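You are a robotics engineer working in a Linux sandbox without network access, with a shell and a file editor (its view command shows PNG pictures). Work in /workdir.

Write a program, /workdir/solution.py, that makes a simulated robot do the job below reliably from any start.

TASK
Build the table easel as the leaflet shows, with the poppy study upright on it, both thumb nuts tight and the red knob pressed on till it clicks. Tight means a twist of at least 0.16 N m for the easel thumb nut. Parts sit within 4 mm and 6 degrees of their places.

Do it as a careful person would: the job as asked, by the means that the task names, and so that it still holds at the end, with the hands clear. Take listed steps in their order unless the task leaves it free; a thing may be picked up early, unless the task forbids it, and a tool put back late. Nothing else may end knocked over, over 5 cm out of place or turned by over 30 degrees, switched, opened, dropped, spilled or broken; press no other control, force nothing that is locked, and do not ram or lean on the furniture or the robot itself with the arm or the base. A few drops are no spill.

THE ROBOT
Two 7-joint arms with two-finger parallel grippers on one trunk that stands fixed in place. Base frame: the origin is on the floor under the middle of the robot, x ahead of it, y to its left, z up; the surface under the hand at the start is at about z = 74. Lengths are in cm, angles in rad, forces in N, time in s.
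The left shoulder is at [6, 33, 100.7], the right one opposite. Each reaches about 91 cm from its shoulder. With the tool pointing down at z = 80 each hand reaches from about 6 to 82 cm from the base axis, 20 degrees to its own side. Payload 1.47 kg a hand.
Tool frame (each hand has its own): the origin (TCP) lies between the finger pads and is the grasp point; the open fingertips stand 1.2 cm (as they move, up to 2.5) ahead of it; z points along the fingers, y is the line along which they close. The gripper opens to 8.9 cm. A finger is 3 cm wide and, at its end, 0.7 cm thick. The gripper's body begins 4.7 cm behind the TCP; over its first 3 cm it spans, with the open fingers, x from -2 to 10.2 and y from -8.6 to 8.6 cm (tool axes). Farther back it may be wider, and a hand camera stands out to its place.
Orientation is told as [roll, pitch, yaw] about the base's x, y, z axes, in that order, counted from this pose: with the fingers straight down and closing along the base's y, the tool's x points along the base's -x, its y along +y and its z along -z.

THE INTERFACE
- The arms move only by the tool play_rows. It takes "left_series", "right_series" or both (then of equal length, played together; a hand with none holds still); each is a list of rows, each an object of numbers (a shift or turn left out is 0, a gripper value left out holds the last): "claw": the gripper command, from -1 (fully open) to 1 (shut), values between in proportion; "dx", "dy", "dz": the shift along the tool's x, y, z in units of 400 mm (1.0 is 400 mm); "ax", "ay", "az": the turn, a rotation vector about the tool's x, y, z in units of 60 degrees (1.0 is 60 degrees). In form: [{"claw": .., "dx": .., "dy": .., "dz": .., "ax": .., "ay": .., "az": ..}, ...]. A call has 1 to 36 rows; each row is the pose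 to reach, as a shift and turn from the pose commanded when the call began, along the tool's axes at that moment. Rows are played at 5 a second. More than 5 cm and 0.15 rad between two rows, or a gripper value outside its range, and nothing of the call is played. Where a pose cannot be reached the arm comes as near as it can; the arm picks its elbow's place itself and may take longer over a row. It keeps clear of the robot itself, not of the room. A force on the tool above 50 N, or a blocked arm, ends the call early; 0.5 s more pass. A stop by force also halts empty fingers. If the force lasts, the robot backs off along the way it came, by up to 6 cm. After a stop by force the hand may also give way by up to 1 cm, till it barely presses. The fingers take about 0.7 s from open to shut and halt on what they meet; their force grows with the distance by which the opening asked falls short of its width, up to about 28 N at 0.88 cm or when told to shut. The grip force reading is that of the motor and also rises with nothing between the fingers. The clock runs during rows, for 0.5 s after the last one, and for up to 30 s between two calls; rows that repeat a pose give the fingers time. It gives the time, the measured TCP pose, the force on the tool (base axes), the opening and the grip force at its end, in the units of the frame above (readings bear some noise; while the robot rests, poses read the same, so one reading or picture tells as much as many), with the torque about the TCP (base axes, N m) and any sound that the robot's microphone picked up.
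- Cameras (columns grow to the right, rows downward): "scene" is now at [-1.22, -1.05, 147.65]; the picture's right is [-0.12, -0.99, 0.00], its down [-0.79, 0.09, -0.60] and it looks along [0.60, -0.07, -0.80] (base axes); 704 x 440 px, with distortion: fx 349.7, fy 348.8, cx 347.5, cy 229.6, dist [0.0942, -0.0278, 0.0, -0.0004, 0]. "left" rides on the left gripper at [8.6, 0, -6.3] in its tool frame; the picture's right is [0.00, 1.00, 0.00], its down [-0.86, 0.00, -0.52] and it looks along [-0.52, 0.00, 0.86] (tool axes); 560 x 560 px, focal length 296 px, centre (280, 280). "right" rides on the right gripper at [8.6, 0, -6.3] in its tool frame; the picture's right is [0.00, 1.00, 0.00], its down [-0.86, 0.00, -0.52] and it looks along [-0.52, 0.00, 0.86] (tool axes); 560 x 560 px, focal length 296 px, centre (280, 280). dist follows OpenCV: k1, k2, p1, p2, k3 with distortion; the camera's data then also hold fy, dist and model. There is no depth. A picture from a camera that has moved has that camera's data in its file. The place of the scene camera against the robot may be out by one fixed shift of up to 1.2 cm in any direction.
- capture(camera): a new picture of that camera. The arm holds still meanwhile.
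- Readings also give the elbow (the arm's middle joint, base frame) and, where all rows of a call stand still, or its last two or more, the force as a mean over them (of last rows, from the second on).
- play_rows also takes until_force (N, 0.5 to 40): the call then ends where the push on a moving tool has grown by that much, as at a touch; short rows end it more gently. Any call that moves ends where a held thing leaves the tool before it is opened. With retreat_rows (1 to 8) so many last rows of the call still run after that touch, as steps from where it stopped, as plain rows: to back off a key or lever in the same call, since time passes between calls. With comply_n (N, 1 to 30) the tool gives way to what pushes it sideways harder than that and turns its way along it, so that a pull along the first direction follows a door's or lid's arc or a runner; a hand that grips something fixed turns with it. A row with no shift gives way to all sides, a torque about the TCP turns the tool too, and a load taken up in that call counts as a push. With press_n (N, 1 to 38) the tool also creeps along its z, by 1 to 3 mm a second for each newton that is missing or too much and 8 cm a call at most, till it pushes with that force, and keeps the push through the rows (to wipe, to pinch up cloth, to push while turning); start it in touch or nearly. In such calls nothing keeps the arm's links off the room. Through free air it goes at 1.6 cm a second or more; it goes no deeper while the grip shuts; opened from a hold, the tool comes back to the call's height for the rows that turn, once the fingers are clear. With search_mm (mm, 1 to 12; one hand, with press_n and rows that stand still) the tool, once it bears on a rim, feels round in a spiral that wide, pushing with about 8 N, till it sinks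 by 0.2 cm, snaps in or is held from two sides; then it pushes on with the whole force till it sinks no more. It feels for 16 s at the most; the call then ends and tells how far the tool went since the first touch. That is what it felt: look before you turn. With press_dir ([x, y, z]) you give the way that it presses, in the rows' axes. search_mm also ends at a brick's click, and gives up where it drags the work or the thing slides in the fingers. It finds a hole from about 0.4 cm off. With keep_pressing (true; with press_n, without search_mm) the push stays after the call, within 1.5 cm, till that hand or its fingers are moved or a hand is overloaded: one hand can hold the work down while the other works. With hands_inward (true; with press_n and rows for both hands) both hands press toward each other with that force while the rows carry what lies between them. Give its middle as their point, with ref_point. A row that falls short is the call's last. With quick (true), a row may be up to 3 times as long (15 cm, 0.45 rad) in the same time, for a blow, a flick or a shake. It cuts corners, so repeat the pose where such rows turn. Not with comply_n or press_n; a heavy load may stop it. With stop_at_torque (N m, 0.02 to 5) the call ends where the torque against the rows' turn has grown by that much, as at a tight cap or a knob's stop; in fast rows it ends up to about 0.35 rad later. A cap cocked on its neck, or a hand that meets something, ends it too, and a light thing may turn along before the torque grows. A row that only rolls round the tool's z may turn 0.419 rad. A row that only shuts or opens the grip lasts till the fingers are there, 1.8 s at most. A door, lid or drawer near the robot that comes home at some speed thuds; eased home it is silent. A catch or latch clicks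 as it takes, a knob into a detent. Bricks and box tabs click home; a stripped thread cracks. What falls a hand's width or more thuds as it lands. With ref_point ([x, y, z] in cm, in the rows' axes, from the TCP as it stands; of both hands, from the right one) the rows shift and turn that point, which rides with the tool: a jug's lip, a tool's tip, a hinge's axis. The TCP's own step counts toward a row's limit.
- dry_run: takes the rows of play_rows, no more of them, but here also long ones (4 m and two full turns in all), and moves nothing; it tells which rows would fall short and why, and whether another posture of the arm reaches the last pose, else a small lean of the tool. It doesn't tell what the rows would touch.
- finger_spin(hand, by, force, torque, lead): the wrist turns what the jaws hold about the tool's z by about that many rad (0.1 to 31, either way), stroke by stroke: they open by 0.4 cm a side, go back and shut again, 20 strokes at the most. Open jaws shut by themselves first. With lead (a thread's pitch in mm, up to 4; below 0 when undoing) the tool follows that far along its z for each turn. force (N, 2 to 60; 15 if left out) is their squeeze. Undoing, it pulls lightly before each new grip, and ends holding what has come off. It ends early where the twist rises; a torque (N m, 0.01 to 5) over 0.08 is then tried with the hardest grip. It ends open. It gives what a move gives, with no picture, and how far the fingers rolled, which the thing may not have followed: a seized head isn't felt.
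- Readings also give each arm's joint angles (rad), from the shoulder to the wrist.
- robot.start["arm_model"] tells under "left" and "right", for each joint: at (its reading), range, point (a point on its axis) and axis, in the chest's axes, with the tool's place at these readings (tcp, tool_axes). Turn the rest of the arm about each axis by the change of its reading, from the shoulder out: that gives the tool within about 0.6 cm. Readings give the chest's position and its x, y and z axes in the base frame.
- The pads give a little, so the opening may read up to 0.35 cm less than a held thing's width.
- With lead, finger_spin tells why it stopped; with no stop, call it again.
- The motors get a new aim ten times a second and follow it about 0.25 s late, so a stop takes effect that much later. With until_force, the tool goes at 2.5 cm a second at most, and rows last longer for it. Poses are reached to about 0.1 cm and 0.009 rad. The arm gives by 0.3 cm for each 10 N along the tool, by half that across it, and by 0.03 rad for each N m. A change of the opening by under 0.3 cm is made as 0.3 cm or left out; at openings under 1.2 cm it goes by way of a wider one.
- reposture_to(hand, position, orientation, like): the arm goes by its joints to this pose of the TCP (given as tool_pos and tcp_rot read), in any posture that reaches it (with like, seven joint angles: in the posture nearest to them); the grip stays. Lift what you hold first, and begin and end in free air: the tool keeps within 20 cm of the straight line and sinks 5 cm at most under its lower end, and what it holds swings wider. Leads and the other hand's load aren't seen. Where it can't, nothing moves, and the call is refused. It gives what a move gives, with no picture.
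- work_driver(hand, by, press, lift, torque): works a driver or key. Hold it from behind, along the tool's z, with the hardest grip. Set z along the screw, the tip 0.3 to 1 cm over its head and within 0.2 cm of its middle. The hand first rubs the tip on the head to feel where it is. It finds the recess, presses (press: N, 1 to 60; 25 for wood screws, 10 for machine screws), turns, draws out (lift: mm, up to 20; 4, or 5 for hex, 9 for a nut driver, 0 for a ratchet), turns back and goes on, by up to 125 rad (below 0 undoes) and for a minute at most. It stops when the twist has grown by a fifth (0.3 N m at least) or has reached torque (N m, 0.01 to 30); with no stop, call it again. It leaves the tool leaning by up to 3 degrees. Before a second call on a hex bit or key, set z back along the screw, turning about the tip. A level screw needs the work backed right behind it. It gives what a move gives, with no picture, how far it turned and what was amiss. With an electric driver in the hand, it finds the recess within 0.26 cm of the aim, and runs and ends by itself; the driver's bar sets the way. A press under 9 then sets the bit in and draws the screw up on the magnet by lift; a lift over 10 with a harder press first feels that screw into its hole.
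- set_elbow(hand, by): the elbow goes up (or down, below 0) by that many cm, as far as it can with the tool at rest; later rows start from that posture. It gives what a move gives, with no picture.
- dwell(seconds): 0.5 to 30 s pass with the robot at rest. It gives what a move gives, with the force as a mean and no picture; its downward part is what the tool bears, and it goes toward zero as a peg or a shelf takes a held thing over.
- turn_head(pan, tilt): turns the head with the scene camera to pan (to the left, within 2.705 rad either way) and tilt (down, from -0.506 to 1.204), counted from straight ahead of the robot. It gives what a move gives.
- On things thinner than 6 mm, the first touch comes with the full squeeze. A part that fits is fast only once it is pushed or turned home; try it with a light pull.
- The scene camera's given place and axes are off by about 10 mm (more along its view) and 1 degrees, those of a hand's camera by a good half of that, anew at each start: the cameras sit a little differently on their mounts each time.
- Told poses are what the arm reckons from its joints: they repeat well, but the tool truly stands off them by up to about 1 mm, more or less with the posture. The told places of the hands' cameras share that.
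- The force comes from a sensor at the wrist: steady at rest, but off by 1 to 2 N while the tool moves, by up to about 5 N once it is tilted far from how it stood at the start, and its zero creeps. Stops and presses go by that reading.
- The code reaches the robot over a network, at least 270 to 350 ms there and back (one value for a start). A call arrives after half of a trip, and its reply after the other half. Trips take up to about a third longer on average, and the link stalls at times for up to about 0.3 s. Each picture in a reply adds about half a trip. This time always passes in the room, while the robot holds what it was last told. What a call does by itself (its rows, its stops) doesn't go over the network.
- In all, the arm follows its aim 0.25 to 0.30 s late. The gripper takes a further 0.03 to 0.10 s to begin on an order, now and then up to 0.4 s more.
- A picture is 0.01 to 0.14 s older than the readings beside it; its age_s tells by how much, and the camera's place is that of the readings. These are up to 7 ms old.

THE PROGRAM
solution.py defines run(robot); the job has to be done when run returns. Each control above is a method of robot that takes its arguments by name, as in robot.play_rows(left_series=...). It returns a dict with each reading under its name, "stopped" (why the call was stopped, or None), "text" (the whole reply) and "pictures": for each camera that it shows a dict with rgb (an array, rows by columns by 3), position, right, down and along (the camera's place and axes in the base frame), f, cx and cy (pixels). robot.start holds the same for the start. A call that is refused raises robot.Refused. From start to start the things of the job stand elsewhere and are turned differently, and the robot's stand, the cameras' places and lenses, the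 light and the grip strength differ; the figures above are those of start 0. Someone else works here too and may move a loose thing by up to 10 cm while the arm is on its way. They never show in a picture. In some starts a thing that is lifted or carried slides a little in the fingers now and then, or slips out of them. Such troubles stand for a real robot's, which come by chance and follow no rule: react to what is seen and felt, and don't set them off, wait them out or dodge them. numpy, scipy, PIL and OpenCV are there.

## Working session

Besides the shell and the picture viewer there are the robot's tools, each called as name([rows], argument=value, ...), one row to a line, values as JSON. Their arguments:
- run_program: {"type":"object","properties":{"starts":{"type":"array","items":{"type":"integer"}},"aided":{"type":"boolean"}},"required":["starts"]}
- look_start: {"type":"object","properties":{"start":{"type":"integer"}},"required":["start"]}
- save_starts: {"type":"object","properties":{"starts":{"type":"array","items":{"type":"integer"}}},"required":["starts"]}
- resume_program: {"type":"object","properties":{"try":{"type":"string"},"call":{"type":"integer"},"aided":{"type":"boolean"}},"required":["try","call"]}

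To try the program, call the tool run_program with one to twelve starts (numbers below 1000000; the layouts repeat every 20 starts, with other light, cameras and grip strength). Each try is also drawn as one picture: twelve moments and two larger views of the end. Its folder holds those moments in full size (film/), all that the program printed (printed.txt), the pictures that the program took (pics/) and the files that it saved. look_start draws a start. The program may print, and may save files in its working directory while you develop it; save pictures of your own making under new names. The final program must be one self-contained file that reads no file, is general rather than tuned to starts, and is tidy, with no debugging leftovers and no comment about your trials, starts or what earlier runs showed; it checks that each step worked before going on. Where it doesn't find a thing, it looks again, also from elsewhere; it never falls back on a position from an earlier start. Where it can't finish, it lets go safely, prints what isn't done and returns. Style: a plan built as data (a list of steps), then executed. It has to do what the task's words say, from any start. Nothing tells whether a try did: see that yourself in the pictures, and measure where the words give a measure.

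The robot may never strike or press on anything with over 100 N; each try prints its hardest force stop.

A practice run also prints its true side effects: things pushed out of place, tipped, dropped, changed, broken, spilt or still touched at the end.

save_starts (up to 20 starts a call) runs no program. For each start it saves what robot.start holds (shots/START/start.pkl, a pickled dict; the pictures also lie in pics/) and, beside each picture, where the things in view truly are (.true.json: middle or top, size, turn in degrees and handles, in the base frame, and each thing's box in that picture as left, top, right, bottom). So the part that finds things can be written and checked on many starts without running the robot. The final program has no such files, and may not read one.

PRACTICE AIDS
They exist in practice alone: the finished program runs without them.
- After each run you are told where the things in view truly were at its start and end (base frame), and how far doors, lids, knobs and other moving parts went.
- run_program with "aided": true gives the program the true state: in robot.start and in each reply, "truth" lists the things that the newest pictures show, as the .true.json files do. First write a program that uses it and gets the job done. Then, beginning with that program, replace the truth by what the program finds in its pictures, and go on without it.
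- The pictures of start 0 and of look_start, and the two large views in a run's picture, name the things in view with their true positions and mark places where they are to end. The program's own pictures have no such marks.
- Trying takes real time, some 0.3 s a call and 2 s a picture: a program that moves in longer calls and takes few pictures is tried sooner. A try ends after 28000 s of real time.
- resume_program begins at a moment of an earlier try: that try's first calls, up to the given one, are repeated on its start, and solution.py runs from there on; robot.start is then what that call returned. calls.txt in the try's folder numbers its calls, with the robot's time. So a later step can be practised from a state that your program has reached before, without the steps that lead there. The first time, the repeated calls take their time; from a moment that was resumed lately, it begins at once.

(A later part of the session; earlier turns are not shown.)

```bash
cd /workdir; cat fake.py fk.sh mk.py devrun.py dev.py lg.sh ed.py; ls runs v/scene*
```

```text
"""plans whole jobs against a kinematic stand-in for the robot, without pictures"""
from dev import *
import traceback
VERB=[0]; T0=[0.]
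def LOG(*a):
    if VERB[0]>1 or VERB[0] and a[0] in('grasp','clearing','relay','base track','rehearsed','drag','seating','viewpoints','viewpoint failed:','====',"retire","TROUBLE"): print('   ',round(T0[0]),*[np.round(x,2).tolist() if isinstance(x,(float,np.ndarray,np.floating)) else x for x in a])
def SHOW(*a): return ''
exec(compile(source(),'all.py','exec')); open('all.py','w').write(source())
class Fake:
    class Refused(Exception): pass
    def __init__(s,start):
        s.start=start; s.state={k:v for k,v in start.items() if k not in('pictures','text')}; s.state['stopped']=None; s.state['text']=''; s.state['heard']='x'; s.t=0; s.L={k:Linkage(start,k) for k in('left','right')}; s.short=0
    def put(s,side,T,q):
        s.state[side+'_tool_pos']=T[:3,3].copy(); s.state[side+'_tcp_rot']=Rotation.from_matrix(T[:3,:3]@DOWN).as_euler('xyz'); s.state[side+'_joint angles']=q; T0[0]=s.t; return dict(s.state)
    def reposture_to(s,hand,position,orientation,like):
        s.t+=1.1+seconds(np.array(like),np.array(s.state[hand+'_joint angles']))
        return s.put(hand,pose(position,Rotation.from_euler('xyz',orientation).as_matrix()@DOWN),np.array(like))
    def play_rows(s,until_force=None,**k):
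        side='left' if 'left_series' in k else 'right'; arm=s.b.arms[side=='right']; q=arm.joints[None]; rows=k[side+'_series']; s.t+=1+.2*len(rows)
        for r in rows:
            T=arm.aim@from_twist(np.array([r[c] for c in('dx','dy','dz','ax','ay','az')])*np.repeat([40,PI/3],3)); q,ok=s.L[side].follow(q,T[None])
            if not ok[0]: s.short+=1; print('      row falls short',side,T[:3,3].round(1),q.round(2)); break
        if 'claw' in r: s.state[side+'_opening']=max(4.45*(1-r['claw']),s.width if r['claw']>.99 else 0)
        return s.put(side,T,q[0])
    def finger_spin(s,hand,**k): s.t+=150; return dict(s.state,stopped='torque asked for')
class FB(Builder):
    def look(s,*arms): s.robot.t+=.4*len(arms); return []
    def still_there(s,*a): return True
    def grasp(s,thing,stance): s.robot.width=stance.grip.width; return super().grasp(thing,stance)
def job(n):
    r=Fake(load(n)); b=r.b=FB(r); b.robot=r; sc=b.scene; sc.measure=lambda views,things,wide=1,u=0:[1]*len(things)
    M,th,sc.bare,sc.top,sc.near_edge=pickle.load(open(f'v/scene{n}.pkl','rb'))
    for t,(name,T) in zip(sc.things,th): assert t.kind.name==name; t.set(T)
    sc.base.guess=Guess(sc.base.T); sc.base.offset=SAME
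    t0=time.time(); events=[]
    sh=b.shift_thing
    def shift_thing(thing,*a): events.append(thing.kind.name); return sh(thing,*a)
    b.shift_thing=shift_thing
    dr=b.drag
    def drag(track): events.append('DRAG'); return dr(track)
    b.drag=drag
    try:
        for step in PLAN: LOG('====',step.name); b.do(step)
        res='ok'
    except Trouble as e:
        res=f'{step.name}: {e}'
        if VERB[0]: traceback.print_exc(limit=-3)
    print(n,res,'| site',np.round(b.site,2) if b.site is not None else None,'t',round(r.t),'cpu',round(time.time()-t0),'short',r.short,events,flush=True)
    return b
def plot(b,label=''):
    S=5; im=np.full((100*S,130*S,3),255,np.uint8); P=lambda c:np.int32(np.c_[(55-c[:,1])*S,(105-c[:,0])*S])
    ii,jj=np.nonzero(b.scene.bare); pts=P(np.c_[Chart.ORIGIN[0]+ii*.3,Chart.ORIGIN[1]+jj*.3]); ok=((pts>=0)&(pts<(130*S-2,100*S-2))).all(1)
    for d in((0,0),(0,1),(1,0),(1,1)): im[pts[ok,1]+d[0],pts[ok,0]+d[1]]=225
    for t in b.scene.known():
        for c in t.shape.hull.at(t.T).corners(): cv2.polylines(im,[cv2.convexHull(P(c))],True,(0,0,200) if t.carrier else (150,60,0),1,cv2.LINE_AA)
        if not t.carrier: cv2.putText(im,t.kind.name[:4],tuple(P(t.T[None,:3,3])[0]+(4,-4)),0,.35,(0,0,0),1)
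    for a in b.arms:
        for c in a.boxes().corners(): cv2.polylines(im,[cv2.convexHull(P(c))],True,(0,170,0),1,cv2.LINE_AA)
    cv2.putText(im,label,(5,15),0,.5,(0,0,0),1); return im
if __name__=='__main__':
    a=sys.argv[1:]; VERB[0]=a.count('-v'); a=[int(x) for x in a if x!='-v']
    for n in a or [n for n in range(20) if os.path.exists(f'v/scene{n}.pkl')]: b=job(n); cv2.imwrite(f'v/fk{n}.png',plot(b,str(n)))
#!/bin/bash
# fake-plan layouts on both cores
cd /workdir; printf "%s\n" "$@" | xargs -P2 -I{} sh -c 'python3 fake.py {} 2>&1 | tail -3 | cut -c1-220' | sort -n
"""mk.py [until] [resume state]: writes the development solution.py"""
import sys, dev
until=sys.argv[1] if len(sys.argv)>1 else ''; res=sys.argv[2] if len(sys.argv)>2 else ''
extra=open(sys.argv[3]).read() if len(sys.argv)>3 else ''
open('/workdir/solution.py','w').write(dev.source()+open('logger.py').read()+open('devrun.py').read()+f'UNTIL={until!r}\nRESUME={res and "/workdir/"+res!r}\n'+extra)
# development harness, appended to the sources by mk.py
import pickle, time, traceback, os
_F = open("dbg.txt", "w"); _ROBOT = [None]; _N = [0]
def _fmt(x):
    if isinstance(x, np.ndarray): return np.array2string(x, precision=3, suppress_small=True, max_line_width=300).replace("\n", "")
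    if isinstance(x, (float, np.floating)): return f"{x:.3f}"
    if isinstance(x, (tuple, list)): return "[" + " ".join(map(_fmt, x)) + "]"
    return str(x)
def LOG(*a):
    r = _ROBOT[0]; _F.write(f"{r.n:4d} {r.t:6.1f} " + " ".join(map(_fmt, a)) + "\n"); _F.flush()
def SHOW(views, sightings):
    _N[0] += 1
    out = []
    for v in views:
        out.append((v.call, [(s.linearise([])[0].astype('f4'), s.miss.astype('f4'), s.trust.astype('f4')) for s in sightings if s.view is v and len(s)]))
    with open("show.pkl", "ab") as f: pickle.dump((_N[0], out), f)
    return f"#{_N[0]}"
_capture = Arm.capture
def _cap(self, other):
    v = _capture(self, other); v.call = _ROBOT[0].n; return v
Arm.capture = _cap
def save_state(b, name):
    sc = b.scene; ref = lambda c: None if c is None else ('base' if c is sc.base else c.side)
    st = dict(things=[(ref(t.carrier), None if t.guess is None else (t.guess.T, t.guess.nominal), t.offset, t.seat) for t in sc.things],
              top=sc.top, bare=sc.bare, edge=sc.near_edge, site=b.site, built={k: sc.things.index(t) for k, t in b.built.items()},
              mounts=[a.mount.T for a in b.arms], model={k: _START[k] for k in ("arm_model", "chest position", "chest axes")},
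              pos=[_ROBOT[0].last[s + "_tool_pos"] for s in ("left", "right")], call=_ROBOT[0].n)
    pickle.dump(st, open(f"state_{name.replace(' ', '_')}.pkl", "wb")); LOG("STATE", name)
def load_state(b, st):
    sc = b.scene
    for t, (c, g, o, seat) in zip(sc.things, st["things"]):
        t.carrier = sc.base if c == 'base' else None; t.offset = o; t.seat = seat
        if g is not None: t.guess = Guess(g[1]); t.guess.T = g[0]
    sc.top, sc.bare, sc.near_edge, b.site = st["top"], st["bare"], st["edge"], st["site"]
    b.built = {k: sc.things[i] for k, i in st["built"].items()}
    for a, T in zip(b.arms, st["mounts"]): a.mount.T = T
def run(robot):
    global _START
    robot = _ROBOT[0] = Logged(robot); st = None
    if RESUME:
        st = pickle.load(open(RESUME, "rb")); robot.start = {**st["model"], **robot.start}; robot.n = st["call"]
    _START = robot.start
    b = Builder(robot); done = None
    try:
        if st: load_state(b, st)
        else: b.take_stock(); save_state(b, "stock")
        for step in PLAN:
            if step.name in b.built: continue
            LOG("==== STEP", step.name)
            b.do(step); done = step.name; save_state(b, step.name)
            if step.name == UNTIL: break
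    except Trouble as e:
        LOG("TROUBLE", traceback.format_exc()); print("trouble:", e)
    except Exception as e:
        LOG("CRASH", traceback.format_exc()); print("crash:", repr(e))
    print("done up to", done, "t", robot.t, "wall", round(time.time() - robot.t0))
"""development helpers (not part of the solution)"""
import glob,pickle,json,sys,os,time
import numpy as np, cv2
from geo import load, loadpic
def source(parts=None):
    return ''.join(open(f).read() for f in sorted(glob.glob('/workdir/src/[a-y]_*.py')) if parts is None or os.path.basename(f)[0] in parts)
def overlay(sightings,scale=2,crop=None,view=None,gamma=0.8):
    v=view or sightings[0].view
    im=cv2.resize(v.rgb[:,:,::-1],None,fx=scale,fy=scale,interpolation=cv2.INTER_CUBIC); im=(255*(im/255.)**gamma).astype(np.uint8).copy()
    allp=[]
    for s in sightings:
        if s.view is not v or not len(s): continue
        px,n,_=s.linearise([]); allp.append(px)
        for p,m,t in zip(px,s.miss,s.trust):
            c=(0,255,0) if abs(m)<1.2 and t>0.3 else (0,0,255)
            cv2.circle(im,tuple(np.round(((p+.5)*scale-.5)*16).astype(int)),14,c,-1,cv2.LINE_AA,4)
    if crop is True and allp:
        a=np.vstack(allp); lo=np.maximum(a.min(0)-15,0); hi=a.max(0)+15; crop=(lo[0],hi[0],lo[1],hi[1])
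    if crop is not None and crop is not True:
        x0,x1,y0,y1=[int(k*scale) for k in crop]; im=im[y0:y1,x0:x1]
    return im
def tile(ims,out,width=2000,labels=None):
    rows=[];cur=[];w=0
    for k,i in enumerate(ims):
        if labels is not None:
            i=i.copy(); cv2.putText(i,str(labels[k]),(3,14),0,0.5,(0,0,0),3); cv2.putText(i,str(labels[k]),(3,14),0,0.5,(0,255,255),1)
        if cur and w+i.shape[1]>width: rows.append(cur);cur=[];w=0
        cur.append(i);w+=i.shape[1]+3
    rows.append(cur); R=[]
    for r in rows:
        h=max(i.shape[0] for i in r); R.append(np.hstack([np.pad(i,((0,h-i.shape[0]+3),(0,3),(0,0))) for i in r]))
    w=max(r.shape[1] for r in R); cv2.imwrite(out,np.vstack([np.pad(r,((0,0),(0,w-r.shape[1]),(0,0))) for r in R]))
np.set_printoptions(precision=3,suppress=True,linewidth=200)
def log(d):
    f=open(d+'/log.pkl','rb'); o=[]
    while 1:
        try: o.append(pickle.load(f))
        except (EOFError,pickle.UnpicklingError): break
    files=sorted((g for g in glob.glob(d+'/pics/*.png') if int(os.path.basename(g).split('_')[0])>0),key=lambda g:int(os.path.basename(g).split('_')[0]))
    caps=[e for e in o if e[1]=='capture' and isinstance(e[3],dict)]
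    for e,g in zip(caps,files[-len(caps):]): e[3]['file']=g
    return o
def picture(d,entry):
    n,name,k,o=entry; side=k['camera']; assert side in o['file']; p=dict(o['pictures'][side]); p['rgb']=cv2.imread(o['file'])[:,:,::-1].copy(); return p
#!/bin/bash
# lg.sh run from-pattern [lines]: compact log
grep -v "^ *[0-9]* *[0-9.]*       " runs/$1/dbg.txt | sed -n "/$2/,\$p" | grep -v "^  File\|^    \S\|^     *[~^]\| None force" | sed 's/stopped in row \([0-9]*\) ([a-z]* hand): the force on the tool changed by as much as was asked;.* force \[/TOUCH \1 [/; s/  */ /g' | cut -c1-170 | head -${3:-80}
def sub(f,a,b,n=1):
    f='/workdir/src/'+f if '/' not in f else f
    s=open(f).read(); assert s.count(a)>=1,(f,a); assert n!=1 or s.count(a)==1,('ambiguous',f,a); open(f,'w').write(s.replace(a,b))
def between(f,a,b,new):
    """replaces from the start of a up to (not including) b"""
    f='/workdir/src/'+f if '/' not in f else f
    s=open(f).read(); i=s.index(a); j=s.index(b,i+1) if b else len(s); open(f,'w').write(s[:i]+new+s[j:])
v/scene0.pkl
v/scene1.pkl
v/scene14.pkl
v/scene16.pkl
v/scene2.pkl
v/scene3.pkl
v/scene4.pkl
v/scene5.pkl
v/scene6.pkl
v/scene7.pkl
v/scene8.pkl
v/scene9.pkl

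runs:
002_start12
003_start12
004_start12
005_start11
005_start13
006_start0
006_start1
006_start14
006_start16
006_start2
006_start3
006_start4
006_start5
006_start6
006_start7
006_start8
006_start9
007_start5
007_start7
008_start0
008_start10
008_start11
008_start12
008_start13
008_start15
008_start17
008_start18
008_start19
009_start2
009_start3
009_start9
010_start3
011_start9
012_start2
012_start3
012_start9
013_start9
014_start9
015_start9
```

```bash
cd /workdir; time ./fk.sh 0 1 2 3 4 5 6 7 8 9 14 16; python3 -c "
import dev,cv2
dev.tile([cv2.imread(f'v/fk{n}.png') for n in (1,5,16)],'v/s.png',2000)"
```

```text
      row falls short left [ 56.  -14.1  99.8] [[ 0.76  0.88 -0.02  0.66  0.01  1.59  0.75]]
      row falls short left [ 58.5 -11.1  99.8] [[ 0.7   0.91  0.    0.6  -0.    1.62  0.7 ]]
      row falls short left [63.   6.3 84. ] [[ 0.29  1.95 -0.15  0.35  0.58  2.56  0.94]]
      row falls short left [63.   6.3 87.2] [[ 0.33  1.24 -0.08  0.36  0.37  1.9   0.69]]
0 ok | site [59.   -4.   -0.15] t 1100 cpu 16 short 0 ['ledge', 'DRAG', 'brace', 'brace', 'nut', 'clamp']
1 right washer: no hand can get at the washer | site [ 49. -13.   0.] t 458 cpu 11 short 0 ['ledge', 'brace', 'DRAG', 'DRAG', 'brace', 'washer', 'washer', 'washer', 'washer']
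2 ok | site [56.5 -7.   0. ] t 1005 cpu 15 short 1 ['ledge', 'brace', 'DRAG']
3 ok | site [ 54. -10.   0.] t 1011 cpu 15 short 1 ['DRAG', 'brace', 'washer']
4 ok | site [59.  -7.  -0.3] t 1103 cpu 16 short 0 ['ledge', 'rail', 'brace', 'DRAG', 'brace', 'clamp', 'knob']
5 ledge: the left arm cannot make way | site [54.   -4.   -0.15] t 251 cpu 8 short 0 ['DRAG', 'brace']
6 ok | site [51.5 -7.  -0.3] t 985 cpu 15 short 0 ['ledge', 'DRAG']
7 ok | site [54. -7.  0.] t 1071 cpu 17 short 0 ['ledge', 'brace', 'DRAG', 'brace', 'clamp']
8 ok | site [54.  -7.  -0.3] t 1000 cpu 15 short 2 ['DRAG', 'ledge']
9 ok | site [54.  -4.  -0.3] t 1079 cpu 18 short 0 ['ledge', 'rail', 'DRAG', 'brace', 'brace', 'clamp']
14 ok | site [54.  2.  0.] t 1066 cpu 15 short 0 ['ledge', 'rail', 'brace', 'DRAG', 'brace']
16 ok | site [54.  2.  0.] t 1106 cpu 16 short 0 ['ledge', 'brace', 'brace', 'DRAG', 'brace', 'knob']
real	1m35.708s
user	2m58.197s
sys	0m3.721s
```

View /workdir/v/s.png

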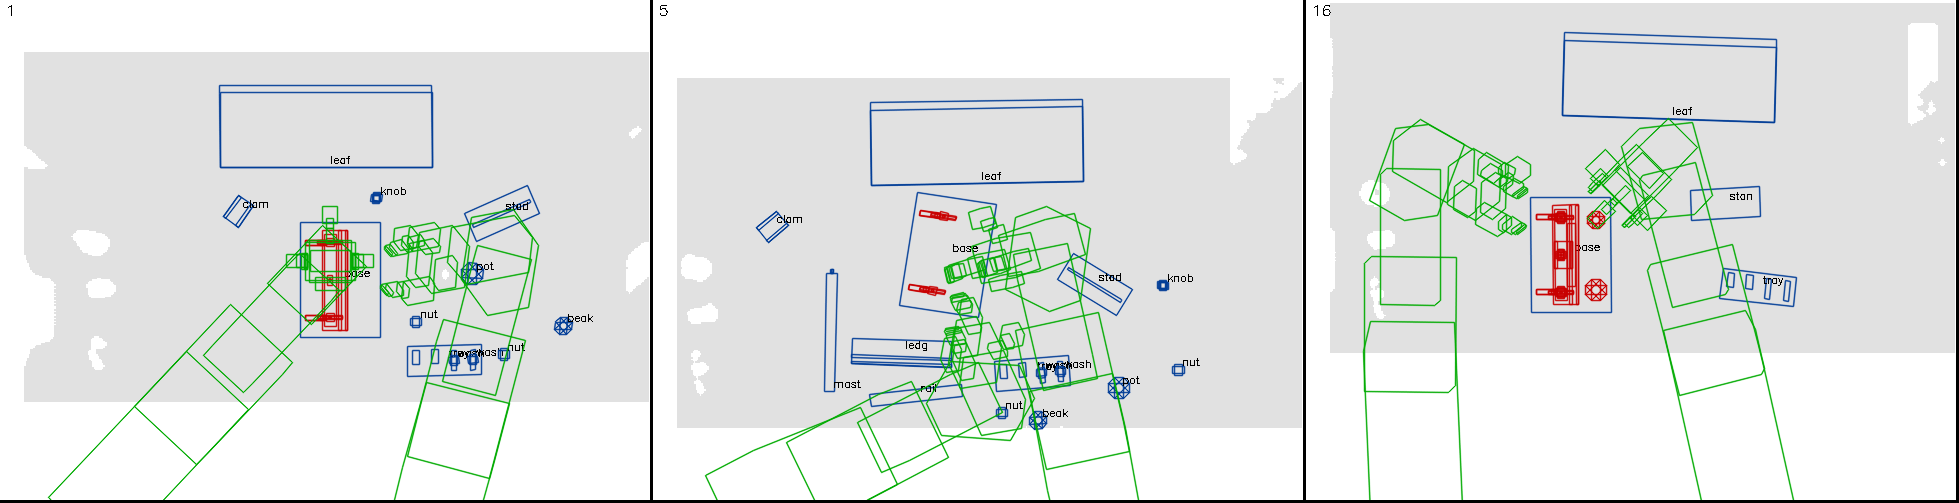

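```bash
cd /workdir; cat > q1.py <<'E'
from fake import *
b=job(1); sc=b.scene
print(b.robot.start['arm_model']['right']['range'])
w=sc.every('washer')[0]; print(w.T[:3,3])
arm=b.arms[1]
g=w.kind.grips[0]
tools=np.array([w.T@T@g.T for T in w.kind.turns])
idx,q=arm.linkage.solve(tools); print(len(idx)); print(q[:5])
print(arm.linkage.gaps(q,sc.room()+sc.boxes([w])))
hand=hand_boxes(g.width+2*g.play)+hand_boxes(g.width)[:4]
print(hand.gaps(tools,sc.room()+b.trunk,3)); print(hand.gaps(tools,sc.boxes([w]),3))
E
python3 q1.py; python3 fake.py 5 -v | tail -40
```

```text
1 right washer: no hand can get at the washer | site [ 49. -13.   0.] t 458 cpu 13 short 0 ['ledge', 'brace', 'DRAG', 'DRAG', 'brace', 'washer', 'washer', 'washer', 'washer']
[[-3.05433, 3.05433], [-2.02458, 2.05949], [-3.05433, 3.05433], [-0.05236, 3.15905], [-3.05433, 3.05433], [-1.65806, 3.10669], [-3.05433, 3.05433]]
[ 32.956 -35.788  75.515]
0
[]
[]
[1.312 1.312 1.312 1.312 1.312 1.313 1.312 1.312 1.312 1.312 1.312 1.312 1.312 1.313 1.312 1.312]
[-0.204 -0.204 -0.204 -0.099  0.492 -0.1   -0.204 -0.204 -0.204 -0.204 -0.204 -0.099  0.492 -0.1   -0.204 -0.204]
    0 rehearsed [54.0, -4.0, 0.15] 16.5 [0.5, 0.6, 1.1, 1.5, 3.0, 2.7, 0.2, 0.6, 0.1, 0.9, 0.8, 0.8, 0.7, 0.6, 0.3, 0.0, 1.3, 0.8]
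    0 base track 0.27 [[52.86, -6.46, -0.65], [54.0, -4.0, -0.15]]
    0 grasp base left 6 0.08 [43.0, -1.85, 78.01]
    8 drag 16 of 16
    17 ==== right upright
    17 grasp upright left 3 0.58 [43.43, 33.6, 77.03]
    28 seating left 0.48
    34 viewpoints 47 31 [1.75, 1.83, 1.86]
    51 ==== left upright
    51 grasp upright left 3 1.89 [35.65, 25.22, 77.02]
    69 seating left 0.66
    74 viewpoints 46 17 [1.14, 1.69, 2.12]
    89 ==== right brace
    89 grasp brace left 0 0.29 [43.31, 8.69, 79.18]
    104 seating left 0.76
    108 viewpoints 12 11 [1.32, 2.23, 2.52]
    123 ==== left brace
    123 relay brace
    123 grasp brace left 4 6.15 [59.52, 8.34, 78.05]
    147 grasp brace left 0 0.07 [56.34, 15.94, 79.17]
    157 seating left 0.87
    160 viewpoints 25 6 [1.91, 2.16, 2.39]
    181 ==== right pin
    181 grasp pin left 0 0.86 [26.73, -19.16, 77.62]
    198 seating left 2.58
    202 viewpoints 58 1 [3.14]
    216 ==== left pin
    216 grasp pin left 0 0.69 [26.44, -15.38, 77.62]
    228 seating left 2.59
    233 viewpoints 105 10 [1.6, 1.72, 1.76]
    250 ==== ledge
    250 grasp ledge right 1 0.2 [32.87, 7.34, 78.02]
    250 TROUBLE the left arm cannot make way
    250 grasp ledge right 1 0.2 [32.87, 7.34, 78.02]
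    250 TROUBLE the left arm cannot make way
    250 grasp ledge right 1 0.2 [32.87, 7.34, 78.02]
    250 TROUBLE the left arm cannot make way
    250 grasp ledge right 1 0.2 [32.87, 7.34, 78.02]
    250 TROUBLE the left arm cannot make way
5 ledge: the left arm cannot make way | site [54.   -4.   -0.15] t 251 cpu 8 short 0 ['DRAG', 'brace']Traceback (most recent call last):
  File "/workdir/fake.py", line 43, in job
    for step in PLAN: LOG('====',step.name); b.do(step)
                                             ~~~~^^^^^^
  File "all.py", line 2245, in do
    raise Trouble(reason)
Trouble: the left arm cannot make way
```

```bash
cd /workdir; cat > q2.py <<'E'
from ed import *
sub('e_arm.py','self.low[3], self.high[3] = 0.35, 2.4','self.low[3], self.high[3] = 0.45, 2.6')
between('h_motion.py','    def retire(self, arm):','    def withdraw(','''    def retire(self, arm, first_try=True):
        """Takes an arm out of the way, to its own side; the other goes first if it bars the way."""
        self.withdraw(arm)
        spot = pose((32, np.sign(arm.linkage.shoulder[1]) * 44, 108), DOWN)
        if np.linalg.norm(spot[:3, 3] - arm.tool[:3, 3]) < 3:
            return
        tools = np.array([spot @ turn(Z, k * PI / 6) for k in range(12)])
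        q, costs = self.postures(arm, tools, self.obstacles(arm) + self.other(arm).boxes())
        best = np.argmin(costs + 0.3 * seconds(q, arm.joints))
        if costs[best] < np.inf and self.go(arm, tools[best], q[best]):
            return
        if not first_try or self.other(arm).engaged:
            raise Trouble(f"the {arm.side} arm cannot make way")
        self.retire(self.other(arm), False)
        self.withdraw(arm, 2.5)
        self.retire(arm, False)

''')
sub('e_arm.py','''        self.load, self.grip = None, None
''','''        self.load, self.grip = None, None
        self.engaged = False    # whether it has brought its load to the easel and must stay there
''')
sub('h_motion.py','''The other arm makes way unless it holds a part;''','''The other arm makes way unless it is engaged;''')
sub('h_motion.py','''2.5) and not other.load) or not self.go(arm, goal, q):
            if not other.load:''','''2.5) and not other.engaged) or not self.go(arm, goal, q):
            if not other.engaged:''')
sub('j_build.py','''        self.travel(arm, stance.hover, stance.q, stance.sweep())
        for gate in step.gates:''','''        self.travel(arm, stance.hover, stance.q, stance.sweep())
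        arm.engaged = True
        for gate in step.gates:''')
sub('i_handle.py','''        arm.load = None
        arm.set_fingers(min(''','''        arm.load, arm.engaged = None, False
        arm.set_fingers(min(''')
sub('j_build.py','''            self.withdraw(arm, 1.5)
            self.spread(arm)
        for thing in scene.things:''','''            self.withdraw(arm, 1.5)
            self.spread(arm)
            arm.engaged = False
        for thing in scene.things:''')
E
python3 q2.py; time ./fk.sh 0 1 2 3 4 5 6 7 8 9 14 16
```

```text
      row falls short left [ 56.  -14.1  99.8] [[ 0.76  1.13 -0.02  0.45  0.02  1.81  0.75]]
      row falls short left [ 58.5 -11.1  99.8] [[ 0.7   1.15  0.    0.45 -0.    1.82  0.7 ]]
0 ok | site [59.   -4.   -0.15] t 1068 cpu 18 short 0 ['ledge', 'DRAG', 'brace', 'brace', 'nut', 'clamp']
1 right washer: no hand can get at the washer | site [49. -7.  0.] t 453 cpu 13 short 0 ['ledge', 'brace', 'DRAG', 'brace', 'washer', 'washer', 'washer', 'washer']
2 ok | site [56.5 -7.   0. ] t 1010 cpu 16 short 1 ['ledge', 'brace', 'DRAG']
3 ok | site [ 54. -10.   0.] t 989 cpu 16 short 1 ['DRAG', 'brace']
4 ok | site [59.  -7.  -0.3] t 1138 cpu 18 short 0 ['ledge', 'rail', 'brace', 'DRAG', 'brace', 'clamp', 'knob']
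5 ok | site [54.   -4.   -0.15] t 995 cpu 15 short 0 ['DRAG', 'brace']
6 ok | site [51.5 -7.  -0.3] t 1011 cpu 17 short 0 ['ledge', 'DRAG', 'brace']
7 ok | site [51.5  -7.   -0.15] t 1066 cpu 17 short 0 ['ledge', 'brace', 'DRAG', 'brace', 'clamp']
8 ok | site [54.  -7.  -0.3] t 1016 cpu 16 short 0 ['DRAG', 'brace', 'ledge']
9 ok | site [54.  -4.  -0.3] t 1055 cpu 18 short 0 ['ledge', 'rail', 'DRAG', 'brace', 'brace', 'clamp']
14 ok | site [54.  2.  0.] t 1081 cpu 17 short 0 ['ledge', 'rail', 'brace', 'DRAG', 'brace']
16 ok | site [54. -4.  0.] t 1147 cpu 19 short 0 ['ledge', 'brace', 'beaker', 'DRAG', 'DRAG', 'brace', 'clamp', 'knob']
real	1m45.418s
user	3m20.244s
sys	0m3.936s
```

```bash
cd /workdir; cat > q1.py <<'E'
from fake import *
b=job(1); sc=b.scene
for w in sc.every('washer'):
  print(w.T[:3,3])
  arm=b.arms[1]
  g=w.kind.grips[0]
  tools=np.array([w.T@T@g.T for T in w.kind.turns])
  idx,q=arm.linkage.solve(tools); print(len(idx)); print(q[:5])
  print(arm.linkage.gaps(q,sc.room()+sc.boxes([w])))
  hand=hand_boxes(g.width+2*g.play)+hand_boxes(g.width)[:4]
  print(hand.gaps(tools,sc.boxes([w]),3))
  print(b.postures(arm,tools,sc.room()+sc.boxes([w]),b.LIFT)[1])
  arm.linkage.high[3]=3.0
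  idx,q=arm.linkage.solve(tools); print(len(idx)); print(q[:5])
E
python3 q1.py; python3 fake.py 2 -v | grep -B6 -A3 "falls short"
```

```text
1 right washer: no hand can get at the washer | site [49. -7.  0.] t 453 cpu 13 short 0 ['ledge', 'brace', 'DRAG', 'brace', 'washer', 'washer', 'washer', 'washer']
[ 32.956 -35.788  75.515]
11
[[ 0.661  0.281 -0.902  2.45  -2.712 -0.554 -2.585]
 [ 0.403  0.227 -0.589  2.434 -2.89  -0.53  -2.777]
 [-1.008  0.338  1.08   2.467  2.581 -0.582 -2.641]
 [-0.525  0.217  0.485  2.43   2.942 -0.526  2.843]
 [-0.8    0.263  0.815  2.444  2.77  -0.545  2.646]]
[3. 3. 3. 3. 3. 3. 3. 3. 3. 3. 3.]
[-0.204 -0.204 -0.204 -0.099  0.492 -0.1   -0.204 -0.204 -0.204 -0.204 -0.204 -0.099  0.492 -0.1   -0.204 -0.204]
[inf inf inf inf inf inf inf inf inf inf inf inf inf inf inf inf]
63
[[-0.104 -0.242  0.     2.952  0.002  0.43   1.436]
 [-0.226 -0.244  0.145  2.951  0.086  0.431  1.379]
 [ 0.031 -0.244 -0.161  2.951 -0.091  0.431  1.499]
 [ 0.046 -0.245 -0.179  2.951 -0.101  0.432  1.506]
 [-0.104 -0.242  0.     2.952  0.002  0.43   1.043]]
[ 33.067 -39.586  75.513]
63
[[-0.24  -0.214  0.     2.927  0.003  0.428  1.3  ]
 [-0.349 -0.216  0.127  2.926  0.068  0.429  1.255]
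 [-0.104 -0.216 -0.157  2.926 -0.078  0.429  1.355]
 [ 0.097 -0.228 -0.39   2.923 -0.202  0.436  1.441]
 [-0.24  -0.214  0.     2.926  0.003  0.428  0.907]]
[3. 3. 3. 3. 3. 3. 3. 3. 3. 3. 3. 3. 3. 3. 3. 3. 3. 3. 3. 3. 3. 3. 3. 3. 3. 3. 3. 3. 3. 3. 3. 3. 3. 3. 3. 3. 3. 3. 3. 3. 3. 3. 3. 3. 3. 3. 3. 3. 3. 3. 3. 3. 3. 3. 3. 3. 3. 3. 3. 3. 3. 3. 3.]
[-0.204 -0.204 -0.204 -0.099  0.492 -0.1   -0.204 -0.204 -0.204 -0.204 -0.204 -0.099  0.492 -0.1   -0.204 -0.204]
[0.65  0.608 0.565 0.523 0.481 0.477 0.478 0.479 0.478 0.477 0.494 0.829 0.943 0.775 0.734 0.692]
63
[[-0.24  -0.214  0.     2.927  0.003  0.428  1.3  ]
 [-0.349 -0.216  0.127  2.926  0.068  0.429  1.255]
 [-0.104 -0.216 -0.157  2.926 -0.078  0.429  1.355]
 [ 0.097 -0.228 -0.39   2.923 -0.202  0.436  1.441]
 [-0.24  -0.214  0.     2.926  0.003  0.428  0.907]]
    248 seating left 2.84
    253 viewpoints 83 1 [3.17]
    267 ==== ledge
    267 grasp ledge left 4 0.12 [61.7, 37.35, 78.07]
    279 seating left 0.37
    283 viewpoints 142 31 [2.72, 2.84, 2.84]
      row falls short left [ 58.5 -11.1  99.8] [[ 0.7   1.15  0.    0.45 -0.    1.82  0.7 ]]
    308 ==== mast
    308 grasp mast right 3 0.33 [50.5, 12.36, 76.96]
    326 seating right 0.58
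```

```bash
cd /workdir; cat > q2.py <<'E'
from ed import *
sub('e_arm.py','self.low[3], self.high[3] = 0.45, 2.6','self.low[3], self.high[3] = 0.45, 3.0')
sub('e_arm.py','''    LEVER = 25.0
''','''    MARGIN = np.array([0.4, 0.4, 0.4, 0.7, 0.4, 0.4, 0.4])
    LEVER = 25.0
''')
sub('e_arm.py','np.maximum(q - self.high + 0.4, 0)','np.maximum(q - self.high + self.MARGIN, 0)')
E
python3 q2.py; time ./fk.sh 0 1 2 3 4 5 6 7 8 9 14 16; python3 mk.py
```

```text
      row falls short left [ 58.5 -11.1  99.8] [[ 0.7   1.15  0.    0.45 -0.    1.82  0.7 ]]
      row falls short right [ 44.3 -33.2  79.5] [[-1.64 -0.04  1.78  2.88  0.39 -0.19  2.95]]
      row falls short right [ 44.3 -33.2  79.5] [[-1.64 -0.04  1.78  2.88  0.39 -0.19  2.95]]
0 ok | site [59.   -4.   -0.15] t 1085 cpu 19 short 0 ['ledge', 'DRAG', 'brace', 'brace', 'nut', 'clamp']
1 ok | site [ 51.5 -10.    0.3] t 1055 cpu 18 short 0 ['ledge', 'brace', 'DRAG', 'brace']
2 ok | site [56.5 -7.   0. ] t 1017 cpu 17 short 1 ['ledge', 'brace', 'DRAG']
3 ok | site [ 54. -10.   0.] t 1003 cpu 15 short 0 ['DRAG', 'brace']
4 ok | site [59.  -7.  -0.3] t 1130 cpu 18 short 0 ['ledge', 'rail', 'brace', 'DRAG', 'brace', 'clamp', 'knob']
5 ok | site [54.   -4.   -0.15] t 990 cpu 15 short 0 ['DRAG', 'brace']
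6 ok | site [54.  -7.   0.3] t 1018 cpu 17 short 0 ['ledge', 'DRAG', 'brace']
7 ok | site [51.5  -7.   -0.15] t 1060 cpu 18 short 0 ['ledge', 'brace', 'DRAG', 'brace', 'clamp']
8 ok | site [54.  -7.  -0.3] t 1011 cpu 17 short 0 ['DRAG', 'brace', 'ledge']
9 ok | site [54.  -4.  -0.3] t 1084 cpu 19 short 0 ['ledge', 'rail', 'DRAG', 'brace', 'brace', 'clamp']
14 ok | site [54.  2.  0.] t 1072 cpu 19 short 0 ['ledge', 'rail', 'brace', 'DRAG', 'brace']
16 left pin: no pin could be taken up in a way that serves | site [54.  2.  0.] t 558 cpu 13 short 32 ['ledge', 'brace', 'brace', 'DRAG']
real	1m46.516s
user	3m24.651s
sys	0m4.380s
```

```bash
cd /workdir; cat > q2.py <<'E'
from ed import *
sub('i_handle.py','''        """Stances for taking a thing where it is."""
        parts = [thing.T @ T for T in thing.kind.turns]
        return self.stances(wishes, parts, self.LIFT, self.scene.boxes([thing]))
''','''        """Stances for taking a thing where it is; a grip that has failed on it costs more."""
        parts = [thing.T @ T for T in thing.kind.turns]
        found = self.stances(wishes, parts, self.LIFT, self.scene.boxes([thing]))
        for stance in found:
            stance.cost += thing.misses[stance.arm, stance.grip]
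        return sorted(found, key=lambda stance: stance.cost)
''')
sub('i_handle.py','''        LOG("missed")
''','''        LOG("missed")
        thing.misses[arm, grip] += 1
''')
sub('g_scene.py','''        self.seat = None

''','''        self.seat = None
        self.misses = collections.Counter()

''')
sub('a_math.py','import functools','import collections\nimport functools')
E
python3 q2.py; time ./fk.sh 1 16; python3 mk.py
```

```text
      row falls short right [ 44.3 -33.2  79.5] [[-1.64 -0.04  1.78  2.88  0.39 -0.19  2.95]]
1 ok | site [ 51.5 -10.    0.3] t 1055 cpu 18 short 0 ['ledge', 'brace', 'DRAG', 'brace']
16 ok | site [54.  2.  0.] t 1073 cpu 18 short 1 ['ledge', 'brace', 'brace', 'DRAG', 'knob']
real	0m18.805s
user	0m36.146s
sys	0m0.839s
```

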